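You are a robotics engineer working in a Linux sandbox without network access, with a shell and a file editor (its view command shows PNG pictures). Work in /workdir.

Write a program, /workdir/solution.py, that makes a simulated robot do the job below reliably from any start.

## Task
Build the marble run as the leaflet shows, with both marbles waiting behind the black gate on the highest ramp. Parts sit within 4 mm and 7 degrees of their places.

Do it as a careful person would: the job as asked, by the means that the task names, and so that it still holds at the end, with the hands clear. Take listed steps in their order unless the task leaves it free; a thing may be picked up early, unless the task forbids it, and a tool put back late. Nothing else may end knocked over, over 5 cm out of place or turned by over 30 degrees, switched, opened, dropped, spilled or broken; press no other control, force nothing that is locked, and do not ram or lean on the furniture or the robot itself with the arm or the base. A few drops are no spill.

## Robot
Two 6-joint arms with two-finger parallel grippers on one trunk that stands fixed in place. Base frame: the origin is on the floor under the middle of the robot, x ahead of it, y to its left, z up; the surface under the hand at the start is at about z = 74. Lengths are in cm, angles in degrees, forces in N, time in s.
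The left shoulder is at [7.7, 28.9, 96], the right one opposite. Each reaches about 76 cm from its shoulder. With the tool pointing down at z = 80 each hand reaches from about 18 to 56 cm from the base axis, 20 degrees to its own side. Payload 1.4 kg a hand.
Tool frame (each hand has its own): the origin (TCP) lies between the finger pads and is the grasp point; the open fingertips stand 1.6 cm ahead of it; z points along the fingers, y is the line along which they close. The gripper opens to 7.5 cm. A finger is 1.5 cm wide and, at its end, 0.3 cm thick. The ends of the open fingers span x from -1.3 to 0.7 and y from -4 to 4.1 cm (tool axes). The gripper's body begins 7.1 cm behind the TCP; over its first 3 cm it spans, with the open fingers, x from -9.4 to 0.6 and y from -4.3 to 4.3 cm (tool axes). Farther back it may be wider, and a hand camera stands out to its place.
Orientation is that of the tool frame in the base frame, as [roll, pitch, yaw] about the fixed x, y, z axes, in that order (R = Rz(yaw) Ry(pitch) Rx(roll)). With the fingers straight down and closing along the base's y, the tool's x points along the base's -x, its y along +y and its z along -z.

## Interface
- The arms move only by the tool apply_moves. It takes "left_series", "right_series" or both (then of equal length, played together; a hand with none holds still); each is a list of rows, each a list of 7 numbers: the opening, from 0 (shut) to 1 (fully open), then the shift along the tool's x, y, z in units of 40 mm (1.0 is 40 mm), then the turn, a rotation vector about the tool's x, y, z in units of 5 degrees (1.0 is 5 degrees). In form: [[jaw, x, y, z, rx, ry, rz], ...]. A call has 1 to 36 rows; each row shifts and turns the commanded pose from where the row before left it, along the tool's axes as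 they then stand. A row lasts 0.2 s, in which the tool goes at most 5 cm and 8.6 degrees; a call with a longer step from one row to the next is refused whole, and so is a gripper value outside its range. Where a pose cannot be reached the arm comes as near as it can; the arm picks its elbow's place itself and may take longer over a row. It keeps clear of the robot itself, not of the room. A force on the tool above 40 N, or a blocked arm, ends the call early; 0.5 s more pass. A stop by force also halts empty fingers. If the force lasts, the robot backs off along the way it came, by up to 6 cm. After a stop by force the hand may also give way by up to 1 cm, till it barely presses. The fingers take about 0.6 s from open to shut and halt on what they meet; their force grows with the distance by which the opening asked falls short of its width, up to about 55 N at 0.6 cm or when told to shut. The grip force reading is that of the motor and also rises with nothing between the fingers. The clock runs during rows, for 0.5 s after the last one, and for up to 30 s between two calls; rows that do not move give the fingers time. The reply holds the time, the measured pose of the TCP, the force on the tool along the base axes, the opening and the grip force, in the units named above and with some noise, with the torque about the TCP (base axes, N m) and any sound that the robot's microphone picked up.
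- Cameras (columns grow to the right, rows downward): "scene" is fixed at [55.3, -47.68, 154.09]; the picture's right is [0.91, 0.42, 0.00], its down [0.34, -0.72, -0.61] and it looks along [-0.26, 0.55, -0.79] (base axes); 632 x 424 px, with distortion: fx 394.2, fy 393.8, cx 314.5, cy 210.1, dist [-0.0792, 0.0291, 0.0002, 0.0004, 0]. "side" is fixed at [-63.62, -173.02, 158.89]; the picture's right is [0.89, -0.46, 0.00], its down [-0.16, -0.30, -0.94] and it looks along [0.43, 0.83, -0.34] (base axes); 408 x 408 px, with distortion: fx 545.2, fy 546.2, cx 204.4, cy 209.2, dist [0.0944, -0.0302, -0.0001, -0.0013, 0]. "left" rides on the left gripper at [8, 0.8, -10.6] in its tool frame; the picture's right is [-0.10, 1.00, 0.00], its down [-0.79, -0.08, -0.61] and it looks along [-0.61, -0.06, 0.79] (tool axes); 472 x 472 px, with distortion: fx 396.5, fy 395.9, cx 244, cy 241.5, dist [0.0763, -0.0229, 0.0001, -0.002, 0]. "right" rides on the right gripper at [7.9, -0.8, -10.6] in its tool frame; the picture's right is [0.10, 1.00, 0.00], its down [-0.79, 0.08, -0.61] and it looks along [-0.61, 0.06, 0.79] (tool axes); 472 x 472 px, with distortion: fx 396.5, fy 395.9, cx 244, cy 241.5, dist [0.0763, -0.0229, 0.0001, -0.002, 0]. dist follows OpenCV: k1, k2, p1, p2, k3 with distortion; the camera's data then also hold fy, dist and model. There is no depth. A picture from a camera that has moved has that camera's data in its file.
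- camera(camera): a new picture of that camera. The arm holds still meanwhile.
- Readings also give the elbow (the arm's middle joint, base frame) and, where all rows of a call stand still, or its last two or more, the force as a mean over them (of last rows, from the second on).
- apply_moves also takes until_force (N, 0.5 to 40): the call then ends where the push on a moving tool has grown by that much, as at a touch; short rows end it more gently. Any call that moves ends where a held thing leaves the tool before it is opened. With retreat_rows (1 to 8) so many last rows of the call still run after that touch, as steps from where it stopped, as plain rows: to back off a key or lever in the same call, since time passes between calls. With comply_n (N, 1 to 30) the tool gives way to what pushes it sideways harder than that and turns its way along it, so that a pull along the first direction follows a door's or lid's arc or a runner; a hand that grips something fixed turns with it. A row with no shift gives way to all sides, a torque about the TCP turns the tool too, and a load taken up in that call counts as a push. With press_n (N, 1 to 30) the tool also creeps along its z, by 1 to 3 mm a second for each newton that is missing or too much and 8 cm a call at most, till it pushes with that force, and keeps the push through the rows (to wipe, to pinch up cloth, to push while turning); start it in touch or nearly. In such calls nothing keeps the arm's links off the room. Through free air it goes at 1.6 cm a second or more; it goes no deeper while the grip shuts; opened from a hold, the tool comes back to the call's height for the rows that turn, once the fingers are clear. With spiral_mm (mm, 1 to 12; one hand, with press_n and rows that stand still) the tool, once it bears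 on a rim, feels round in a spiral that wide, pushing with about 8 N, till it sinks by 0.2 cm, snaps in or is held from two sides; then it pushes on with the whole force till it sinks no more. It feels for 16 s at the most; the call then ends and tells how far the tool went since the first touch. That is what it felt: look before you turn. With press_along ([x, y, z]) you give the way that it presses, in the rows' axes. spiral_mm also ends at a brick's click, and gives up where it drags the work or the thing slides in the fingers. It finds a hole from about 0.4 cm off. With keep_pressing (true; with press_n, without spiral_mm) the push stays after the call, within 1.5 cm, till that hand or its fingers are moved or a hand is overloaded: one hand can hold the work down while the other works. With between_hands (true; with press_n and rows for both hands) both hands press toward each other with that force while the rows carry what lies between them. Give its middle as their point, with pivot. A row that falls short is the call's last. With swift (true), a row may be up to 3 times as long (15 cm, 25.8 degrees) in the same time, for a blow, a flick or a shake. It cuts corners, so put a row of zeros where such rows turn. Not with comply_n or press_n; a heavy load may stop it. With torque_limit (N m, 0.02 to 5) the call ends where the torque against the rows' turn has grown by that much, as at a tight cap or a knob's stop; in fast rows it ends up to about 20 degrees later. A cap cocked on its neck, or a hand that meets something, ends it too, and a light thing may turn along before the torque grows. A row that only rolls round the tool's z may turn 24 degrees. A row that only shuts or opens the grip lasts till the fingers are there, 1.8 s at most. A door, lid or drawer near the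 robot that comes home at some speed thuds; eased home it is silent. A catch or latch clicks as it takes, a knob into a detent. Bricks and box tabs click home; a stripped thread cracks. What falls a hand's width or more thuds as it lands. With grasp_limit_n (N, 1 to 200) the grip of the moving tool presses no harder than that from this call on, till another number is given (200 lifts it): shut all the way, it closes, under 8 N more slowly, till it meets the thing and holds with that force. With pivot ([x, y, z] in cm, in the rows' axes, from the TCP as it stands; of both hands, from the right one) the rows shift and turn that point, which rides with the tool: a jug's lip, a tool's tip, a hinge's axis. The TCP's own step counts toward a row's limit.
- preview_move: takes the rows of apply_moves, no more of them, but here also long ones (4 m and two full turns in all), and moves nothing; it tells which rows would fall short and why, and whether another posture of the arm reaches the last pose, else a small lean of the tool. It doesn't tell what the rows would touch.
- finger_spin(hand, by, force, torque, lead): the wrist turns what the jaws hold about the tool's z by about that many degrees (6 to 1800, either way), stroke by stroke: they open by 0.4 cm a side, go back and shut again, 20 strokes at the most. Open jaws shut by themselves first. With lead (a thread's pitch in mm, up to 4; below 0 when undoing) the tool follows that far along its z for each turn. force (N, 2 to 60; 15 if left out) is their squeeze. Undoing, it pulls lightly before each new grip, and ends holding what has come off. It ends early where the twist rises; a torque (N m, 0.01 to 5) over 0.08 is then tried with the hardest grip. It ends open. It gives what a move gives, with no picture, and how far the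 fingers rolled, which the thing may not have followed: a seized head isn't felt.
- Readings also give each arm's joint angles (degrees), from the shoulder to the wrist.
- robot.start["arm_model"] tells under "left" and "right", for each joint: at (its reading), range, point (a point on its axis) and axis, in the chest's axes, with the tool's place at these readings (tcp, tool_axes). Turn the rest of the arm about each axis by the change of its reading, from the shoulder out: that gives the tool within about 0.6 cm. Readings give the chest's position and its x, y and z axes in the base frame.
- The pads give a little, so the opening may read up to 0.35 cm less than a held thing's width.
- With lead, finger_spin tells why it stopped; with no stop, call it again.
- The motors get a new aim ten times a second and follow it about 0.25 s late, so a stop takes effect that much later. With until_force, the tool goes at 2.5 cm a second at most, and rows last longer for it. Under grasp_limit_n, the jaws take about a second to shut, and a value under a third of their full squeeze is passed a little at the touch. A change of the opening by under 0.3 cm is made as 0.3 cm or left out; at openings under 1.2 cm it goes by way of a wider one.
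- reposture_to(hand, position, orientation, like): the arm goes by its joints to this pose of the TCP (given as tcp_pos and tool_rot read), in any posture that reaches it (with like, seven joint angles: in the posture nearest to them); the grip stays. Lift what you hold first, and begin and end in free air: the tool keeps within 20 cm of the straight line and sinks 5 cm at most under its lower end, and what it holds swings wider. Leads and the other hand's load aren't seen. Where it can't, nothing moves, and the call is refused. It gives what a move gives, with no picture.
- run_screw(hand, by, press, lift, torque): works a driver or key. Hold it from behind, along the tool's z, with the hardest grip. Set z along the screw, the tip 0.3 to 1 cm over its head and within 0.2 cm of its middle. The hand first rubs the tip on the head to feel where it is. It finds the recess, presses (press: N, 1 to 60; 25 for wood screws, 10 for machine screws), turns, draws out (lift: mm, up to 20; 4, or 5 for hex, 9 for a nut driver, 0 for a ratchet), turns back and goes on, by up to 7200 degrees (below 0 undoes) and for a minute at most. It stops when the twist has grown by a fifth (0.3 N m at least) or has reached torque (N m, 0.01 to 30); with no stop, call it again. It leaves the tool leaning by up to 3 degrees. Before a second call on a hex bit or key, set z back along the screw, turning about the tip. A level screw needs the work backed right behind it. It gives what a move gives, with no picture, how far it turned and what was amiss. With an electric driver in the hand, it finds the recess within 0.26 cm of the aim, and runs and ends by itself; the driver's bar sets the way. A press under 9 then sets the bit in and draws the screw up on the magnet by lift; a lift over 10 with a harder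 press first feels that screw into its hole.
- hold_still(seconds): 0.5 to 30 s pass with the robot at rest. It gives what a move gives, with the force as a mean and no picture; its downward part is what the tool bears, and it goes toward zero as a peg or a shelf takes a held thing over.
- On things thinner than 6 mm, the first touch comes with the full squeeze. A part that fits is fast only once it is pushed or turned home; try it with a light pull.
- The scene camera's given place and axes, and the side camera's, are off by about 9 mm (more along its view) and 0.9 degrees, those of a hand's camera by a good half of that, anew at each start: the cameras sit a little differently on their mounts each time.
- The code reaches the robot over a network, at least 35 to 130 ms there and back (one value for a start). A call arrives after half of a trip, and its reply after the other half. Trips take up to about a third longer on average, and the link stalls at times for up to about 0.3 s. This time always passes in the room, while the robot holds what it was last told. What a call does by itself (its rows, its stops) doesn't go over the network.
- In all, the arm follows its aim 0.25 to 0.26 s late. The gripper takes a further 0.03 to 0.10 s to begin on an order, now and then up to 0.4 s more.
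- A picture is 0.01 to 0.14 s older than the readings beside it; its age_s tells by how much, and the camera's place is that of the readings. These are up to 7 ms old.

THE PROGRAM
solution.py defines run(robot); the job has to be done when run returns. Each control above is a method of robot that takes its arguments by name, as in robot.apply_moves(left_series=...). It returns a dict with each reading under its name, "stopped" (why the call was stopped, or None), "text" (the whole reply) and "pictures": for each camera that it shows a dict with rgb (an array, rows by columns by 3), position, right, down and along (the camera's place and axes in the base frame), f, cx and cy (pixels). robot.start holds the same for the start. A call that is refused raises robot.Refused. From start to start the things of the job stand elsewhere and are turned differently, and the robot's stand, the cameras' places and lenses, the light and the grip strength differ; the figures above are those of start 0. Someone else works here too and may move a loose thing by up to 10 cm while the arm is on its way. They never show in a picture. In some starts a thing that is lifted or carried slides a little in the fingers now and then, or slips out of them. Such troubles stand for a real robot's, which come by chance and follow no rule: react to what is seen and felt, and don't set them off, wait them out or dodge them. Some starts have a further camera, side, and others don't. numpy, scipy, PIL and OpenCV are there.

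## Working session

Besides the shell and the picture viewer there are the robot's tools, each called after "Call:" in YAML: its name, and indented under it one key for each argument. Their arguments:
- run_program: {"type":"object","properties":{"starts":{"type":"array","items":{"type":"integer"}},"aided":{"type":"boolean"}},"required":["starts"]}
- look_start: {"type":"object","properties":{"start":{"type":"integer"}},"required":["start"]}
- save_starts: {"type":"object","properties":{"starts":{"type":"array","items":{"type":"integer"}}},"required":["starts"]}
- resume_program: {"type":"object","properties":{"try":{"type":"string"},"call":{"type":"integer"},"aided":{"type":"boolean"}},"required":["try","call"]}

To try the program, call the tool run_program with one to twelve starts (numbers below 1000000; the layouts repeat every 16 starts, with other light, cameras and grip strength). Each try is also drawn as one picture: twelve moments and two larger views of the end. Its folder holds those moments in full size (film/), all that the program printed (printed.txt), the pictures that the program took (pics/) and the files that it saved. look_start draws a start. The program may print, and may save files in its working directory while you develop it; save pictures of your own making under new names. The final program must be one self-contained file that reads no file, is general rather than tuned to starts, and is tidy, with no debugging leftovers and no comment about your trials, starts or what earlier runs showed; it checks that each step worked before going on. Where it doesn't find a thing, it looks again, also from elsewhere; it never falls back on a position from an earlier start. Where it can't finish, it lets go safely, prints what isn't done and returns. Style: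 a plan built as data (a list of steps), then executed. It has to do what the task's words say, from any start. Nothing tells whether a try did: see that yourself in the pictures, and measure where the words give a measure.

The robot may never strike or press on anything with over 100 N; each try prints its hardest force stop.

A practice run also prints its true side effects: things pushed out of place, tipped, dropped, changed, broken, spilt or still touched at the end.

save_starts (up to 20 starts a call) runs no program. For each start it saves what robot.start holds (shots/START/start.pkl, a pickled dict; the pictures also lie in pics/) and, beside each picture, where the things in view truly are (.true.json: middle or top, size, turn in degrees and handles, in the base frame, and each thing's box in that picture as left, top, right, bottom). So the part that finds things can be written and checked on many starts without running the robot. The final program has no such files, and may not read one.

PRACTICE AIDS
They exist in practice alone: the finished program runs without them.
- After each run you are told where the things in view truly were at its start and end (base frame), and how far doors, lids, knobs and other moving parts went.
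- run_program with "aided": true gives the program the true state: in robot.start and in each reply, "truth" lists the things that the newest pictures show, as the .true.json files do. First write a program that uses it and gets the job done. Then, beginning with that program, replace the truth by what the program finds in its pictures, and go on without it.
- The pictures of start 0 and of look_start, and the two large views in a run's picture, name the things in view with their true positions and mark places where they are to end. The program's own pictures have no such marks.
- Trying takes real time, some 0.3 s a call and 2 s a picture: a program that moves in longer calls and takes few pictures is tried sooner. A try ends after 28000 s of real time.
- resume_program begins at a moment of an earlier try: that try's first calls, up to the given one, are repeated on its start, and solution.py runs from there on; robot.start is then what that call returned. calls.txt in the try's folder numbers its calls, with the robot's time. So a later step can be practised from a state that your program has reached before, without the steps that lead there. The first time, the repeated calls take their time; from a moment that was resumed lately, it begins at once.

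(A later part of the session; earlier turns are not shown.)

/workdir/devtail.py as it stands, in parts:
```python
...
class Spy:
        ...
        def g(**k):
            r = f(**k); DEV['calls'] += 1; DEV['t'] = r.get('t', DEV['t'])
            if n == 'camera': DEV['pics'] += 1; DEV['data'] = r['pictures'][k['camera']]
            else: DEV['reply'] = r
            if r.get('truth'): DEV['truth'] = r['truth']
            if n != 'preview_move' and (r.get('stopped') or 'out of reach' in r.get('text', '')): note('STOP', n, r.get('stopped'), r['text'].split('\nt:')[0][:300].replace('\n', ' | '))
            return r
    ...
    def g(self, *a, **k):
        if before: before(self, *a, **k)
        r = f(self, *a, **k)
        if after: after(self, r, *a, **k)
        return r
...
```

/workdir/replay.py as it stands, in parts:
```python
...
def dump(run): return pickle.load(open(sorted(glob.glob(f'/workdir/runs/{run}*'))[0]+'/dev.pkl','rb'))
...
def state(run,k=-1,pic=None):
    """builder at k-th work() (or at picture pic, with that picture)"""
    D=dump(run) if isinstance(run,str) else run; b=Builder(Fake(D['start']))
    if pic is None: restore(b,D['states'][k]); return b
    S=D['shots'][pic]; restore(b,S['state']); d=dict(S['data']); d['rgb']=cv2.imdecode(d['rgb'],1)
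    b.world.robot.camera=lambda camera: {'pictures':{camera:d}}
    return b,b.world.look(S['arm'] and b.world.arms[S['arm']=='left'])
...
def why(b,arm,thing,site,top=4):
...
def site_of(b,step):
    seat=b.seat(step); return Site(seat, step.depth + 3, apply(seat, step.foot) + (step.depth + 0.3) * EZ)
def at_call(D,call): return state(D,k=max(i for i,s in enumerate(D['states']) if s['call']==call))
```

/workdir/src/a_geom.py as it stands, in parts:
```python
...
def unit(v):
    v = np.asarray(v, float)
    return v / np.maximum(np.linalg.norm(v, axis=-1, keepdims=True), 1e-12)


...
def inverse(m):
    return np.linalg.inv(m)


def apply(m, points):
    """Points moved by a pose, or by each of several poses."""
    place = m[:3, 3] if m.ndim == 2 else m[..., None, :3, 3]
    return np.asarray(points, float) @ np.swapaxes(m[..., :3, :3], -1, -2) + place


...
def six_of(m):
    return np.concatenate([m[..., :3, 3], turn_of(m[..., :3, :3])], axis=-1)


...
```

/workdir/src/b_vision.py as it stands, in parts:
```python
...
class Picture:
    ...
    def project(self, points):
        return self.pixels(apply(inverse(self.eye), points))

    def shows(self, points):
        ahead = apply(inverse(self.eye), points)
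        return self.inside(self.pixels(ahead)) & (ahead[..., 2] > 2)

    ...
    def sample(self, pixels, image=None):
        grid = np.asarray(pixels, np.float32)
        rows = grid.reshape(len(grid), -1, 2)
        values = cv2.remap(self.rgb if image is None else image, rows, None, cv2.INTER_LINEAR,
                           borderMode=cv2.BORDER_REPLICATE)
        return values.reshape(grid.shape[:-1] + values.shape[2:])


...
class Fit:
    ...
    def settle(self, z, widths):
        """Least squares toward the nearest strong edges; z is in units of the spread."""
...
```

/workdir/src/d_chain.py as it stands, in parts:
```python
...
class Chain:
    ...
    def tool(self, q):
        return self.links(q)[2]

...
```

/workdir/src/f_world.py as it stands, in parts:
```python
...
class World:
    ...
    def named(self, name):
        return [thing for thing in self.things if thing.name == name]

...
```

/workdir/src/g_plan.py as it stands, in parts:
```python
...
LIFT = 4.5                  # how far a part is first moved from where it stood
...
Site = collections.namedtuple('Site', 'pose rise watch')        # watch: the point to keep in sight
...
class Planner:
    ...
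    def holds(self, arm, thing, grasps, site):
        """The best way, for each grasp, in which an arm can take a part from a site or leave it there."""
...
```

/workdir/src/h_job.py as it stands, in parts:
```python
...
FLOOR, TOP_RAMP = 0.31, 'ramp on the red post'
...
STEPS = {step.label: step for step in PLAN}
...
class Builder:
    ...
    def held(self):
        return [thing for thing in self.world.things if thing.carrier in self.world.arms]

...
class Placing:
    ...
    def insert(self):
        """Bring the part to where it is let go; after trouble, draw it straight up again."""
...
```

```bash
cd /workdir && ./lg 029_start9 "WORK gate" | head -70; grep -c . runs/029_start9/log.txt;  grep "WORK\|TROUBLE" runs/029_start9/log.txt | cut -c1-70 | paste - - - | head -30
```

```text
[332c 118p 85s] WORK gate
[332c 118p 102s] route gate [28.77 -30.46 76.75] ['take right .2 [-.2 . 4.2] [. . -1.]', 'pass left 4.6 [1.2 . 1.] [-1. . -.]', 'pass right 5.4 [. .5 3.4] [. -.6 -.8]', 'put right 1.5 [. .5 3.4] [. -.
[335c 119p 103s] loose gate [28.54 -29.99 76.83] .70/95 [-. .01 . .8 .32 .27]
[337c 120p 103s] loose gate [28.6 -29.94 76.88] .73/89 [. .01 . .98 -.13 .04]
[339c 120p 103s] grip right 0 2.3
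[341c 121p 103s] held by right .91/77 [-.04 .01 .01 -.11 1.04 -.01]
[341c 121p 103s] WORK gate
[341c 121p 106s] route gate [28.65 -29.94 81.54] ['pass left 4.4 [1.2 . 1.] [-1. . -.]', 'pass right 5.4 [. .5 3.4] [. -.6 -.8]', 'put right 1.5 [. .5 3.4] [. -.6 -.8]']
[343c 122p 106s] held by right .89/77 [-.01 .01 .02 -.13 .08 -.01]
[345c 123p 107s] held by left .76/120 [.27 -.19 .24 -.93 .41 -.03]
[348c 124p 107s] held by left .81/115 [.23 .05 -.03 -.91 .21 -.17]
[351c 124p 107s] grip left 0 2.98
[352c 124p 107s] grip right 6.0 6.01
[355c 125p 107s] held by left .85/97 [.04 -.02 -.12 -. .28 .01]
[355c 125p 107s] WORK gate
[355c 125p 108s] route gate [24.85 10.62 107.77] ['pass right 6.5 [. .5 3.4] [. -.6 -.8]', 'put right 1.5 [. .5 3.4] [. -.6 -.8]']
[357c 126p 108s] held by left .86/97 [-. -.02 . -. -.04 .03]
[359c 127p 109s] held by right .00/126 [.1 .06 -. -.02 .03 -.03]
[359c 127p 109s] TROUBLE the right arm cannot reach that far
[360c 127p 109s] grip left 0 2.98
[360c 127p 109s] WORK gate
[360c 127p 109s] route gate [29.85 -2.7 102.44] ['pass right 3.9 [. -.4 3.4] [. .5 -.9]', 'put right 1.4 [. -.4 3.4] [. .5 -.9]']
[363c 128p 110s] held by left .87/94 [.35 -. -.62 -.01 4.91 .09]
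[366c 129p 110s] held by right .65/95 [-.19 -.1 -.17 -.05 .7 .4]
[369c 130p 110s] held by right .73/77 [.03 -.22 -.03 -.07 .06 .06]
[372c 130p 110s] grip right 0 .34
[373c 130p 110s] grip left 6.4 6.38
[376c 131p 110s] held by right .83/77 [.09 .01 -.13 .16 1.16 .1]
[376c 131p 110s] WORK gate
[376c 131p 111s] route gate [28.85 -6.47 100.75] ['put right 1.7 [. -.3 3.3] [-. .5 -.9]']
[384c 135p 112s] lined up h 1.71 [-.02 -.02 -.14 .11 .02] bias [. . .] TRUE [-1.82 6.07 18.4] yaw -180 tilt 2 err [-.01 -.03 -.]
[388c 136p 112s] pressed to .27: h 1.17 F [1. 1. 2.3] slid [. . .] TRUE [-1.86 6.92 17.8] yaw -180 tilt 4 err [.06 -.23 .03]
[394c 139p 114s] lined up h 1.88 [.02 -.02 -.02 .36 .04] bias [.09 .14 -.1] TRUE [-1.86 6.28 18.5] yaw -180 tilt 2 err [-.02 -.09 -.02]
[398c 140p 114s] pressed to .27: h 1.27 F [-.4 .2 .6] slid [. . .] TRUE [-2.06 7.02 17.9] yaw -180 tilt 4 err [.08 -.43 -.1]
[421c 151p 117s] lined up h 2.07 [.03 .05 .27 -.21 -.08] bias [.09 .14 -.1] TRUE [-1.8 6.21 18.7] yaw -180 tilt 2 err [-.04 -.04 -.04]
[425c 152p 118s] pressed to .27: h 1.31 F [-.7 .3 .] slid [. . -.] TRUE [-1.81 6.71 17.9] yaw -180 tilt 3 err [.03 -.4 -.04]
[439c 159p 120s] lined up h 2.01 [.03 -.01 .14 .17 -.] bias [-.08 -.12 .] TRUE [-1.84 5.92 18.7] yaw -180 tilt 2 err [-.02 -.04 .01]
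[443c 160p 120s] TROUBLE the gate is not seen in the hand
[445c 160p 120s] grip right 0 .34
[445c 160p 120s] WORK gate
[445c 160p 120s] route gate [36.99 9.85 97.64] ['put right 2.8 [-. .2 3.3] [. -.5 -.9]']
[459c 167p 123s] lined up h 1.93 [. .04 .33 -.04 .2] bias [. . .] TRUE [-1.82 6.07 18.6] yaw -180 tilt 2 err [. -.03 .03]
[463c 168p 123s] pressed to .27: h 1.24 F [-1.4 -.5 -1.2] slid [. . -.] TRUE [-1.91 6.5 17.9] yaw -180 tilt 3 err [.07 -.18 .03]
[469c 171p 124s] lined up h 2.02 [.01 -.02 .15 .16 -.13] bias [.03 .04 -.03] TRUE [-1.88 6.14 18.7] yaw -180 tilt 2 err [. -.05 -.02]
[473c 172p 125s] pressed to .27: h 1.23 F [.3 1.7 1.4] slid [. . -.] TRUE [-2.06 7.02 17.8] yaw -180 tilt 4 err [.04 -.53 -.02]
[485c 178p 126s] lined up h 1.80 [.02 . -.02 -.16 -.19] bias [.06 .1 -.07] TRUE [-1.88 6.14 18.4] yaw -180 tilt 2 err [.01 .01 .02]
[489c 179p 127s] pressed to .27: h 1.30 F [-.6 .9 .] slid [. . -.] TRUE [-1.89 6.64 17.9] yaw -180 tilt 3 err [.08 -.19 .04]
[497c 183p 128s] lined up h 1.88 [-.02 -. -.07 .47 .16] bias [-.08 -.12 .] TRUE [-1.84 5.92 18.6] yaw -180 tilt 2 err [.02 -.02 -.03]
[501c 184p 128s] pressed to .27: h .21 F [-.5 -.1 -.2] slid [. . .] TRUE [-1.9 6. 16.9] yaw -180 tilt 1 err [.06 -.06 -.02]
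[504c 185p 129s] TROUBLE the gate is not seen in the hand
[506c 185p 129s] grip right 0 .34
[506c 185p 129s] WORK gate
[506c 185p 129s] route gate [37.36 10.25 97.68] ['put right 3.8 [. .2 3.2] [. -.5 -.9]']
[522c 193p 132s] lined up h 2.20 [. -.04 -.28 -.72 .5] bias [. . .] TRUE [-1.8 6.21 18.9] yaw 179 tilt 3 err [-.03 -.06 -.01]
[526c 194p 132s] pressed to .27: h 1.25 F [-2.8 -3. -1.3] slid [. . -.] TRUE [-1.75 6.63 17.9] yaw 179 tilt 4 err [-.03 -.41 .02]
[538c 200p 134s] lined up h 2.06 [-.03 -.02 -. .12 -.01] bias [.02 .03 -.02] TRUE [-1.8 6.21 18.7] yaw -180 tilt 3 err [-.04 -.08 .03]
[542c 201p 134s] pressed to .27: h 1.25 F [-.9 .3 .8] slid [. . -.] TRUE [-1.98 7.08 17.8] yaw -180 tilt 4 err [.09 -.56 .01]
[556c 208p 136s] lined up h 2.03 [.02 .02 -.28 -.18 -.22] bias [-.08 -.12 .] TRUE [-1.84 5.92 18.7] yaw -180 tilt 3 err [.02 -.04 .02]
[560c 209p 137s] pressed to .27: h 1.23 F [-1.7 -1.9 .1] slid [-. . -.] TRUE [-1.86 6.92 17.8] yaw -180 tilt 4 err [.06 -.6 .02]
[582c 220p 140s] lined up h 2.11 [-.01 -.02 -.13 -.24 -.03] bias [.08 .12 -.] TRUE [-1.86 6.28 18.8] yaw -180 tilt 3 err [.01 -.06 .]
[586c 221p 140s] pressed to .27: h 1.26 F [-.1 .7 -.2] slid [. . .] TRUE [-1.87 6.78 17.9] yaw -180 tilt 4 err [.04 -.47 .]
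[594c 225p 141s] lined up h 2.01 [-.02 -.01 .09 .4 -.22] bias [-.15 -.24 .] TRUE [-1.84 5.92 18.7] yaw -180 tilt 3 err [.02 -.15 -.]
[598c 226p 142s] pressed to .27: h .21 F [-.8 .1 -.1] slid [. . .] TRUE [-1.92 5.86 16.9] yaw -180 tilt 2 err [-.03 -.17 .02]
[601c 227p 142s] TROUBLE the gate is not seen in the hand
[603c 227p 142s] grip right 0 .34
[603c 227p 142s] WORK gate
[603c 227p 142s] route gate [37.22 10.15 97.5] ['put right 4.9 [. .2 3.2] [. -.5 -.8]']
[609c 230p 143s] lined up h 1.99 [.01 -.02 .05 -.13 -.27] bias [. . .] TRUE [-1.88 6.14 18.7] yaw -180 tilt 2 err [.02 -.06 -.02]
[613c 231p 143s] pressed to .27: h 1.25 F [-.3 -.4 -.9] slid [. . -.] TRUE [-1.95 6.72 17.9] yaw 179 tilt 4 err [.08 -.51 .]
[636c 242p 147s] lined up h 1.97 [. .07 .29 -.06 .08] bias [.02 .03 -.02] TRUE [-1.88 6.14 18.6] yaw -180 tilt 2 err [.08 -.11 .04]
900
[38c 14p 30s] WORK cup	[48c 17p 34s] WORK cup	[76c 29p 38s] WORK blue post
[85c 32p 41s] WORK blue post	[106c 39p 44s] WORK ramp on the blue post	[116c 42p 46s] WORK ramp on the blue post
[134c 48p 48s] WORK green post	[143c 51p 51s] WORK green post	[170c 62p 55s] WORK ramp on the green post
[181c 65p 58s] WORK ramp on the green post	[200c 72p 61s] WORK yellow post	[209c 75p 63s] WORK yellow post
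[243c 89p 70s] WORK ramp on the yellow post	[254c 92p 72s] WORK ramp on the yellow post	[269c 97p 75s] WORK red post
[279c 100p 77s] WORK red post	[305c 110p 81s] WORK ramp on the red post	[317c 113p 82s] WORK ramp on the red post
[332c 118p 85s] WORK gate	[341c 121p 103s] WORK gate	[355c 125p 107s] WORK gate
[359c 127p 109s] TROUBLE the right arm cannot reach that far	[360c 127p 109s] WORK gate	[376c 131p 110s] WORK gate
[443c 160p 120s] TROUBLE the gate is not seen in the hand	[445c 160p 120s] WORK gate	[504c 185p 129s] TROUBLE the gate is not seen in the hand
[506c 185p 129s] WORK gate	[601c 227p 142s] TROUBLE the gate is not seen in the hand	[603c 227p 142s] WORK gate
[701c 269p 155s] TROUBLE the gate is not seen in the hand	[703c 269p 155s] WORK gate	[769c 296p 166s] TROUBLE the gate is not seen in the hand
[771c 296p 166s] WORK gate	[840c 326p 178s] TROUBLE the gate is not seen in the hand	[842c 326p 178s] WORK gate
[922c 361p 192s] TROUBLE the gate is not seen in the hand	[924c 361p 192s] WORK gate	[1000c 394p 205s] TROUBLE the gate is not seen in the hand
```

```bash
cd /workdir && python3 view.py 029_start9 3 1.0 127:all 135:all 136:all 160:all 184:all 185:none && python3 - <<'E'
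from replay import *
D=dump('029_start9')
for n in (135,136,160,184,185):
    print(n,[(f['names'][0],round(f['match'],2),f['count'],round(f['share'],2)) for f in D['shots'][n]['fits']][:6])
E
```

```text
127; right; gate 0.03/80; gate 0.00/126; gate 0.00/75
135; right; gate 0.58/77; gate 0.59/77; gate 0.58/77; base+blue +green+yello+red p+cup+ramp+ramp+ramp+ramp 0.77/463
136; right; gate 0.48/72; gate 0.51/73; gate 0.51/73; base+blue +green+yello+red p+cup+ramp+ramp+ramp+ramp 0.54/415
160; right; gate 0.32/42; gate 0.35/43; gate 0.32/53; gate 0.34/42; gate 0.32/42; gate 0.18/42; gate 0.20/62; gate 0.26/54; gate 0.29/50; gate 0.32/53; gate 0.06/61; gate 0.21/41; gate 0.30/40; gate 0.29/64
184; right; gate 0.35/49; gate 0.36/51; gate 0.24/63; base+blue +green+yello+red p+cup+ramp+ramp+ramp+ramp 0.78/480
185; right
135 [('gate', np.float64(0.58), 77, np.float64(0.61)), ('gate', np.float64(0.59), 77, np.float64(0.61)), ('gate', np.float64(0.58), 77, np.float64(0.61)), ('base', np.float64(0.77), 463, np.float64(0.15))]
136 [('gate', np.float64(0.48), 72, np.float64(0.57)), ('gate', np.float64(0.51), 73, np.float64(0.57)), ('gate', np.float64(0.51), 73, np.float64(0.57)), ('base', np.float64(0.54), 415, np.float64(0.13))]
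160 [('gate', np.float64(0.32), 42, np.float64(0.33)), ('gate', np.float64(0.35), 43, np.float64(0.34)), ('gate', np.float64(0.32), 53, np.float64(0.42)), ('gate', np.float64(0.34), 42, np.float64(0.33)), ('gate', np.float64(0.32), 42, np.float64(0.33)), ('gate', np.float64(0.18), 42, np.float64(0.33))]
184 [('gate', np.float64(0.35), 49, np.float64(0.39)), ('gate', np.float64(0.36), 51, np.float64(0.4)), ('gate', np.float64(0.24), 63, np.float64(0.5)), ('base', np.float64(0.78), 480, np.float64(0.15))]
185 [('gate', np.float64(0.32), 42, np.float64(0.33)), ('gate', np.float64(0.34), 43, np.float64(0.34)), ('gate', np.float64(0.32), 45, np.float64(0.35)), ('gate', np.float64(0.33), 43, np.float64(0.34)), ('gate', np.float64(0.29), 39, np.float64(0.31)), ('gate', np.float64(0.21), 39, np.float64(0.31))]
```

View /workdir/tmp/m.png

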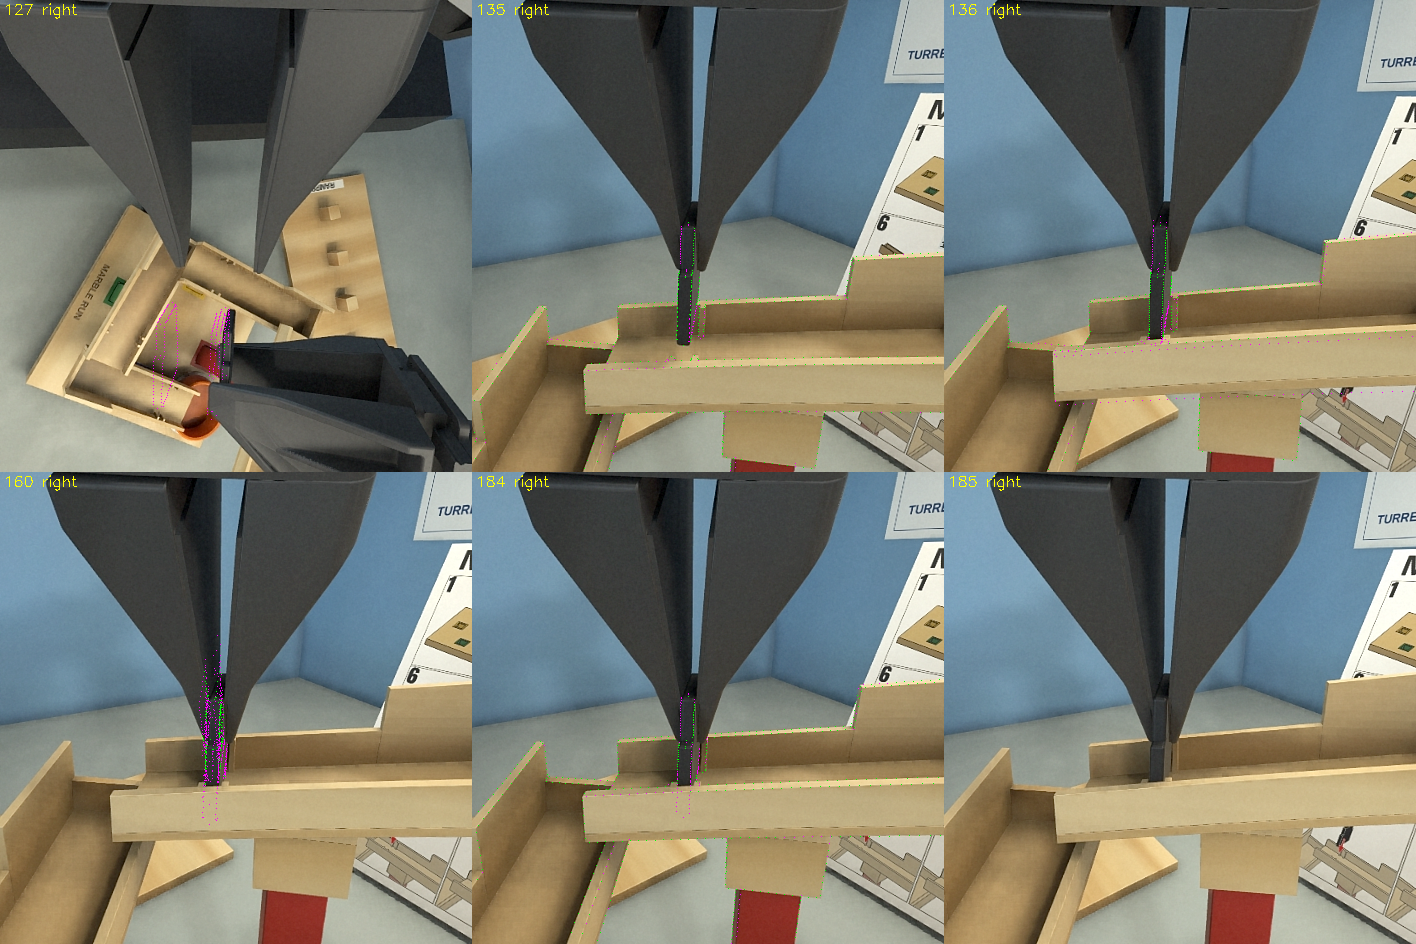

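```bash
cd /workdir && ./lg 029_start3 "WORK blue" | grep -v "see h\|grip\|held by" | head -24; ./lg 029_start3 "WORK ramp on the red" | head -5; grep "calib\|mount" runs/029_start9/log.txt | grep -v "calib .* [1-4] \[" | sed 's/  */ /g' | cut -c1-260; python3 - <<'E'
from replay import *
D=dump('029_start9')
for n in (122,123,126,127,128,129):
    S=D['shots'][n]; g=[t for t in S['things'] if t[0]=='gate'][0]; T=[t for t in S['truth'] if 'gate' in t['name']]
    print(n,S['arm'],g[2],apply(g[1],(0,0,1.85)),T and T[0]['centre'],[a['q'].round(0).tolist() for a in S['arms']])
D=dump('029_start3'); b=state(D,-2); w=b.world; step=STEPS[TOP_RAMP]
th=[t for t in w.named('ramp') if not t.carrier]; print(th and th[0].centre)
b=state(D,[i for i,s in enumerate(D['states']) if 'red post' in s['checked']][0]); w=b.world; w.settle(); t=[t for t in w.named('ramp') if not t.carrier][0]
for arm in w.arms:
    print('take',len(b.planner.holds(arm,t,t.kind.grasps,Site(t.pose,LIFT,t.centre)))); why(b,arm,t,Site(t.pose,LIFT,t.centre),2)
    print('put',len(b.planner.holds(arm,t,t.kind.grasps,site_of(b,step)))); why(b,arm,t,site_of(b,step),2)
E
```

```text
[75c 26p 42s] WORK blue post
[75c 26p 45s] route blue post [53.7 -28.43 77.9] ['take right 1.2 [-.5 . 2.] [.6 . -.8]', 'pass left 4.6 [.4 . 2.] [-.5 . -.9]', 'put left 1.1 [.4 . 2.] [-.5 . -.9]']
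[77c 26p 45s] resync left
[80c 27p 46s] loose blue post [53.86 -28.46 77.61] .85/82 [-.02 .02 .03 -.6 -.48 -.29]
[82c 28p 46s] loose blue post [53.86 -28.49 77.64] .86/81 [-.01 .02 .04 -.59 -.72 -.49]
[88c 29p 46s] WORK blue post
[88c 29p 47s] route blue post [53.62 -28.46 81.92] ['pass left 4.7 [.4 . 2.] [-.5 . -.9]', 'put left 1.1 [.4 . 2.] [-.5 . -.9]']
[95c 32p 47s] TROUBLE the left arm cannot reach that far
[96c 32p 47s] WORK blue post
[96c 32p 48s] route blue post [32.03 .03 111.92] ['pass left 4.2 [.4 . 2.] [-.5 . -.9]', 'put left 1.1 [.4 . 2.] [-.5 . -.9]']
[103c 34p 49s] TROUBLE the left arm cannot reach that far
[104c 34p 49s] WORK blue post
[104c 34p 49s] route blue post [30. -3.64 102.6] ['pass left 3.9 [.4 . 2.] [-.5 . -.9]', 'put left 1.1 [.4 . 2.] [-.5 . -.9]']
[110c 36p 50s] TROUBLE the left arm cannot reach that far
[111c 36p 50s] WORK blue post
[111c 36p 51s] route blue post [34.54 11.46 101.61] ['pass left 4.2 [.4 . 2.] [-.5 . -.9]', 'put left 1.1 [.4 . 2.] [-.5 . -.9]']
[126c 40p 52s] WORK blue post
[126c 40p 52s] route blue post [28.23 -1.85 108.02] ['put left 1.2 [.5 -. 2.] [-.5 . -.9]']
[132c 43p 53s] lined up h 2.74 [-.01 -.02 -.31 -.06 .12] bias [. . .] TRUE [6.03 -1.26 3.6] yaw -1 tilt 180 err [-.02 .06 .04]
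[136c 44p 53s] pressed to 1.10: h 1.05 F [-3.9 .6 .2] slid [-. -. .] TRUE [6.04 -1.03 1.9] yaw 0 tilt 180 err [-.05 -.01 .05]
[139c 45p 53s] pressed to -.40: h -.31 F [-.6 -.7 -.5] slid [-.04 .54 17.64] TRUE [6.04 -1.03 .9] yaw 0 tilt 180 err [-.05 .13 -.45]
[142c 46p 53s] CHECK blue post right .73/269/0.4 .77/93/0.7 .77/93/0.7 [-.01 .03 . -.04 -.05 .14] TRUE [6.04 -1.03 .9] yaw 0 tilt 180 err [-.04 .03 -.]
[142c 46p 53s] WORK ramp on the blue post
[142c 46p 54s] route ramp [56.94 31.3 78.58] None
[383c 128p 91s] WORK ramp on the red post
[383c 128p 91s] route ramp [56.64 31.4 78.6] None
[383c 128p 91s] route ramp [56.64 31.4 78.6] None
[383c 128p 91s] forget ramp [56.64 31.4 78.6]
[383c 128p 91s] TROUBLE no way to bring a ramp to its place
[19c 6p 11s] calib right 5 [0.97 2.56 2.8 1.24 1.2 ] [34.42 3.65] [ 0.36 -0.97 0.82 4.28 2.22 -1.12 -0. 0.05 0.04 -0.13 -0.38 0.04 0.2 0.09 -1.26 -0.64 -0.34 0.02 -0.63 -0.16 0.51 -0.57 -0.48 0.02]
[19c 6p 12s] calib right 5 [0.84 1.68 1.69 1.35 1.04] [34.65 4. ] [ 0.43 0.2 0.5 3.63 2.14 -1.15 -0. -0.01 0.07 0.11 0.25 0.04 0.13 0.1 -0.05 -0.76 -0.42 0.03 0.04 0. 0.01 -0.06 -0.01 -0.3 ]
[19c 6p 12s] mount [-0.3 -0.32 1.57 -0.4 0.18 0.59] 0.931029786936249 631
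[36c 13p 22s] calib left 5 [1.21 1.42 1.23 0.96 0.58] [34.65 4. ] [-0.82 0.5 -0.31 -0.24 -2.26 2.08 0. -0.02 0.13 0.41 -0.14 0.02 -1.5 0.19 0.06 0.27 -0.44 0.05 0.35 0.57 -0.14 -0.82 -0.1 -1.61]
[36c 13p 22s] calib left 5 [1.39 1.28 0.95 0.78 0.63] [34.65 4. ] [-0.83 0.34 -0.31 -0.15 -2.24 2.73 0. -0.01 0.13 0.41 -0.23 0.02 -1.49 0.14 -0.05 0.27 -0.43 0.05 -0.01 -0.03 -0.05 0.05 -0. -0.62]
[36c 13p 22s] mount [ 0.45 -0.26 -0.38 -0.04 0.87 0.27] 0.8712622459804759 649
122 right right [ 24.93  10.72 107.9 ] [26.3, 10.9, 107.9] [[74.0, 16.0, 64.0, 61.0, 103.0, -31.0], [-43.0, -38.0, 87.0, 75.0, 89.0, 0.0]]
123 left right [ 24.93  10.74 107.89] [26.3, 10.9, 108.0] [[74.0, 16.0, 64.0, 61.0, 103.0, -31.0], [-18.0, -24.0, 129.0, 77.0, 22.0, 54.0]]
126 left left [ 30.43  -0.57 103.55] [32.0, -0.2, 103.7] [[-42.0, -38.0, 86.0, 75.0, 89.0, 0.0], [26.0, 19.0, 92.0, 49.0, 32.0, 36.0]]
127 right left [ 30.43  -0.57 103.55] [32.0, -0.2, 103.7] [[78.0, -10.0, 102.0, 56.0, 121.0, -85.0], [26.0, 19.0, 92.0, 49.0, 32.0, 36.0]]
128 left left [28.74 -8.38 98.87] [30.2, -6.1, 100.6] [[-42.0, -38.0, 87.0, 75.0, 90.0, 1.0], [39.0, 10.0, 105.0, 25.0, 57.0, 57.0]]
129 right left [ 28.67  -6.46 100.46] [30.3, -6.2, 100.7] [[91.0, -42.0, 148.0, 26.0, 140.0, -92.0], [39.0, 10.0, 105.0, 25.0, 57.0, 57.0]]
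[]
take 0
put 15
     right withdrawn 47 3.8 [ 0.31  0.7  -0.64] [20.3 20.3 19.5 18.  15. ] [1.5 2.7 5.5 2.5 4.2] [(1.5, 'red post hand'), (2.5, 'ramp hand')]
     right raised 47 3.8 [ 0.31  0.7  -0.64] [20.3 17.5 12.4 18.  15. ] [1.5 3.  5.7 2.5 4.2] [(1.5, 'red post hand'), (2.5, 'ramp hand')]
take 3
     left withdrawn 321 3.8 [ 0.02 -0.18 -0.98] [7.2 5.4 0.5 5.8 3.7] [1.5 2.9 6.  2.6 4.2] [(1.5, 'ramp board hand'), (2.9, 'base hand')]
     left raised 321 3.8 [ 0.02 -0.18 -0.98] [ 7.2  5.2 -0.1  5.8  3.7] [1.5 3.2 6.  2.6 4.2] [(1.5, 'ramp board hand'), (2.9, 'base hand')]
put 0
```

```bash
cd /workdir && python3 - <<'E'
from replay import *
D=dump('029_start10'); b=at_call(D,477); w=b.world; w.settle(); t=b.held()[0]; arm=t.carrier
g=arm.grasp._replace(tool=inverse(t.local)); print(six_of(t.local@arm.grasp.tool))
t.kind.grasps=[g,arm.grasp]; why(b,arm,t,site_of(b,STEPS['gate']),4)
D=dump('029_start3')
b=state(D,[i for i,s in enumerate(D['states']) if 'red post' in s['checked']][0]); w=b.world; w.settle(); t=[t for t in w.named('ramp') if not t.carrier][0]
for i,h in b.planner.holds(w.arms[1],t,t.kind.grasps,Site(t.pose,LIFT,t.centre)).items(): print(i,h.grasp.tool[:3,3],h.grasp.tool[:3,2],h.cost)
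for i,h in b.planner.holds(w.arms[0],t,t.kind.grasps,site_of(b,STEPS[TOP_RAMP])).items(): print('put',i,h.grasp.tool[:3,3],h.grasp.tool[:3,2],h.cost)
E
```

```text
[ -0.12   0.     0.78  -0.02 -25.99   0.07]
     right withdrawn 1 2.4 [ 0.15 -0.1  -0.98] [11.2 11.7  9.  11.2 11.2] [1.2 3.7 5.4 3.4 4.1] [(1.2, 'ramp hand'), (2.8, 'red post hand')]
     right raised 1 2.4 [ 0.15 -0.1  -0.98] [11.2 11.2  9.2 11.2 11.2] [1.2 3.8 5.4 3.4 4.1] [(1.2, 'ramp hand'), (2.8, 'red post hand')]
     right withdrawn 0 2.4 [ 0.51 -0.29 -0.81] [22.9 25.1 16.  22.9 22.8] [0.1 2.5 5.8 1.8 4.1] [(0.1, 'ramp hand'), (2.8, 'ramp arm')]
     right raised 0 2.4 [ 0.51 -0.29 -0.81] [22.9 22.9 18.5 22.9 22.8] [0.1 2.7 6.  1.8 4.1] [(0.1, 'ramp hand'), (2.8, 'ramp arm')]
292 [3.97 0.   3.06] [ 0.5   0.   -0.87] 2.32070048100802
321 [4.44 0.   3.23] [ 0.17  0.   -0.98] 1.3979206017574035
322 [4.55 0.   3.21] [ 0.  0. -1.] 1.4594356553799244
put 47 [0.56 0.   3.5 ] [-0.77  0.   -0.64] 2.418913016178159
put 48 [0.59 0.   3.4 ] [-0.87  0.   -0.5 ] 4.388509745530243
put 49 [0.62 0.   3.29] [-0.94  0.   -0.34] 4.8432675621117465
put 50 [0.62 0.   3.19] [-0.98  0.   -0.17] 6.423758321571208
put 129 [-1.04  0.    3.73] [-0.77  0.   -0.64] 2.4133167979018406
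put 130 [-1.01  0.    3.62] [-0.87  0.   -0.5 ] 4.381985760891856
put 131 [-0.98  0.    3.52] [-0.94  0.   -0.34] 5.6969080528764025
put 194 [2.1  0.   3.37] [-0.64  0.   -0.77] 2.705624475866902
put 195 [2.16 0.   3.28] [-0.77  0.   -0.64] 2.4248203601259593
put 196 [2.19 0.   3.18] [-0.87  0.   -0.5 ] 4.395409427387964
put 197 [2.22 0.   3.07] [-0.94  0.   -0.34] 4.85094800618338
put 326 [4.9  0.   2.97] [-0.64  0.   -0.77] 2.9655886802845157
put 327 [4.96 0.   2.88] [-0.77  0.   -0.64] 3.161660310887251
put 328 [4.99 0.   2.78] [-0.87  0.   -0.5 ] 5.040375110353192
put 329 [5.02 0.   2.68] [-0.94  0.   -0.34] 6.162144250552731
```

```bash
cd /workdir && python3 view.py 029_start10 4 1.5 176:none@130,130,360,400 177:none@130,130,360,400 178:none@130,130,360,400 178:0@130,130,360,400 180:none@130,130,360,400 180:all@130,130,360,400 187:none@130,130,360,400 187:0@130,130,360,400 | cut -c1-300
```

```text
176; right
177; right
178; right
178; right; gate 0.00/73
180; left
180; left; gate 0.00/96; gate 0.86/67; gate 0.86/67
187; right
187; right; gate 0.78/75
```

View /workdir/tmp/m.png

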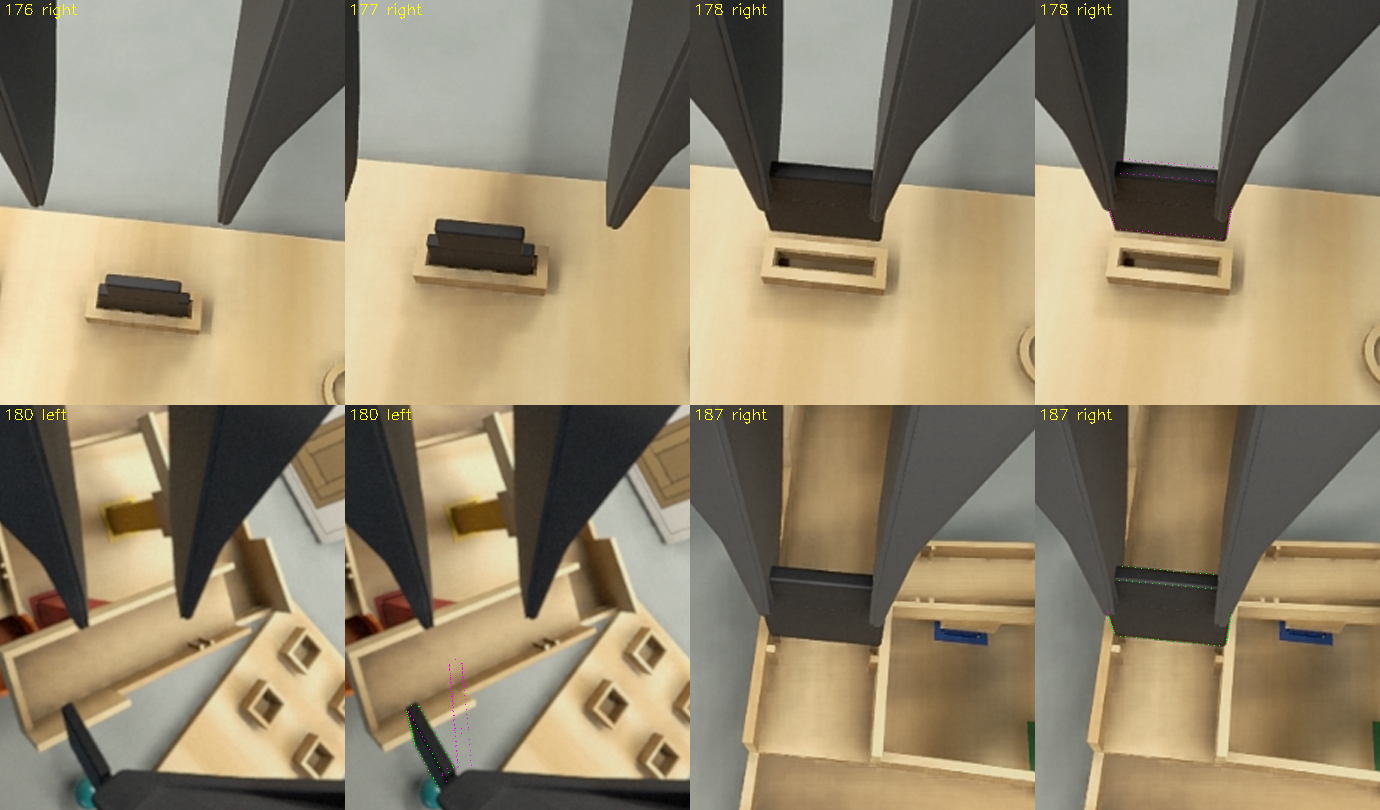

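```bash
cd /workdir && cat > tmp/c1.py <<'E'
import sys; sys.path.insert(0,'/workdir')
from replay import *
for run in sys.argv[1:]:
    D=dump(run); out=[]
    for n,S in D['shots'].items():
        F=[f for f in S['fits'] if f['names']==['gate'] and f['known'][0] and f['count']>30]
        if not F or not S['arm']: continue
        b,p=state(D,pic=n); P=F[0]['poses'][0]; eye=apply(inverse(P),p.eye[:3,3]); s=np.sign(eye[0])
        if abs(unit(eye-(0,0,2))[0])<0.25: continue
        pts=apply(P,[(0.2*s,y,z) for y in (-.7,0,.7) for z in (1.5,2,2.6)]); 
        if not p.shows(pts).all(): continue
        c=np.median(p.sample(p.project(pts)[None])[0],axis=0); t=c.sum()+12
        out.append('%d:%d/%.2f(%.2f)'%(n,t,(c[0]-c[2])/t,F[0]['match']))
        if len(out)>7: break
    print(run,*out)
E
python3 tmp/c1.py 029_start3 029_start8 029_start9 029_start10 026_start4 026_start7
```

```text
029_start3
029_start8 26:91/0.14(0.46) 145:54/-0.01(0.64)
029_start9 119:117/0.07(0.70) 120:88/0.06(0.73) 121:95/0.03(0.77) 122:92/0.07(0.88) 123:55/-0.10(0.06) 124:40/-0.09(0.33) 125:38/-0.07(0.64) 126:33/-0.02(0.86)
029_start10 33:96/0.18(0.12) 177:99/0.21(0.37) 178:97/0.19(0.00) 181:143/0.09(0.07) 182:134/0.11(0.79) 183:130/0.12(0.80) 184:121/0.12(0.80) 185:138/0.12(0.77)
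026_start4 14:122/0.21(0.36) 173:101/0.04(0.05)
026_start7 16:83/0.17(0.53) 44:100/0.17(0.60) 140:139/0.10(0.54) 141:121/0.10(0.53) 142:121/0.07(0.77) 143:148/0.09(0.84) 144:136/0.10(0.82) 145:131/0.10(0.82)
```

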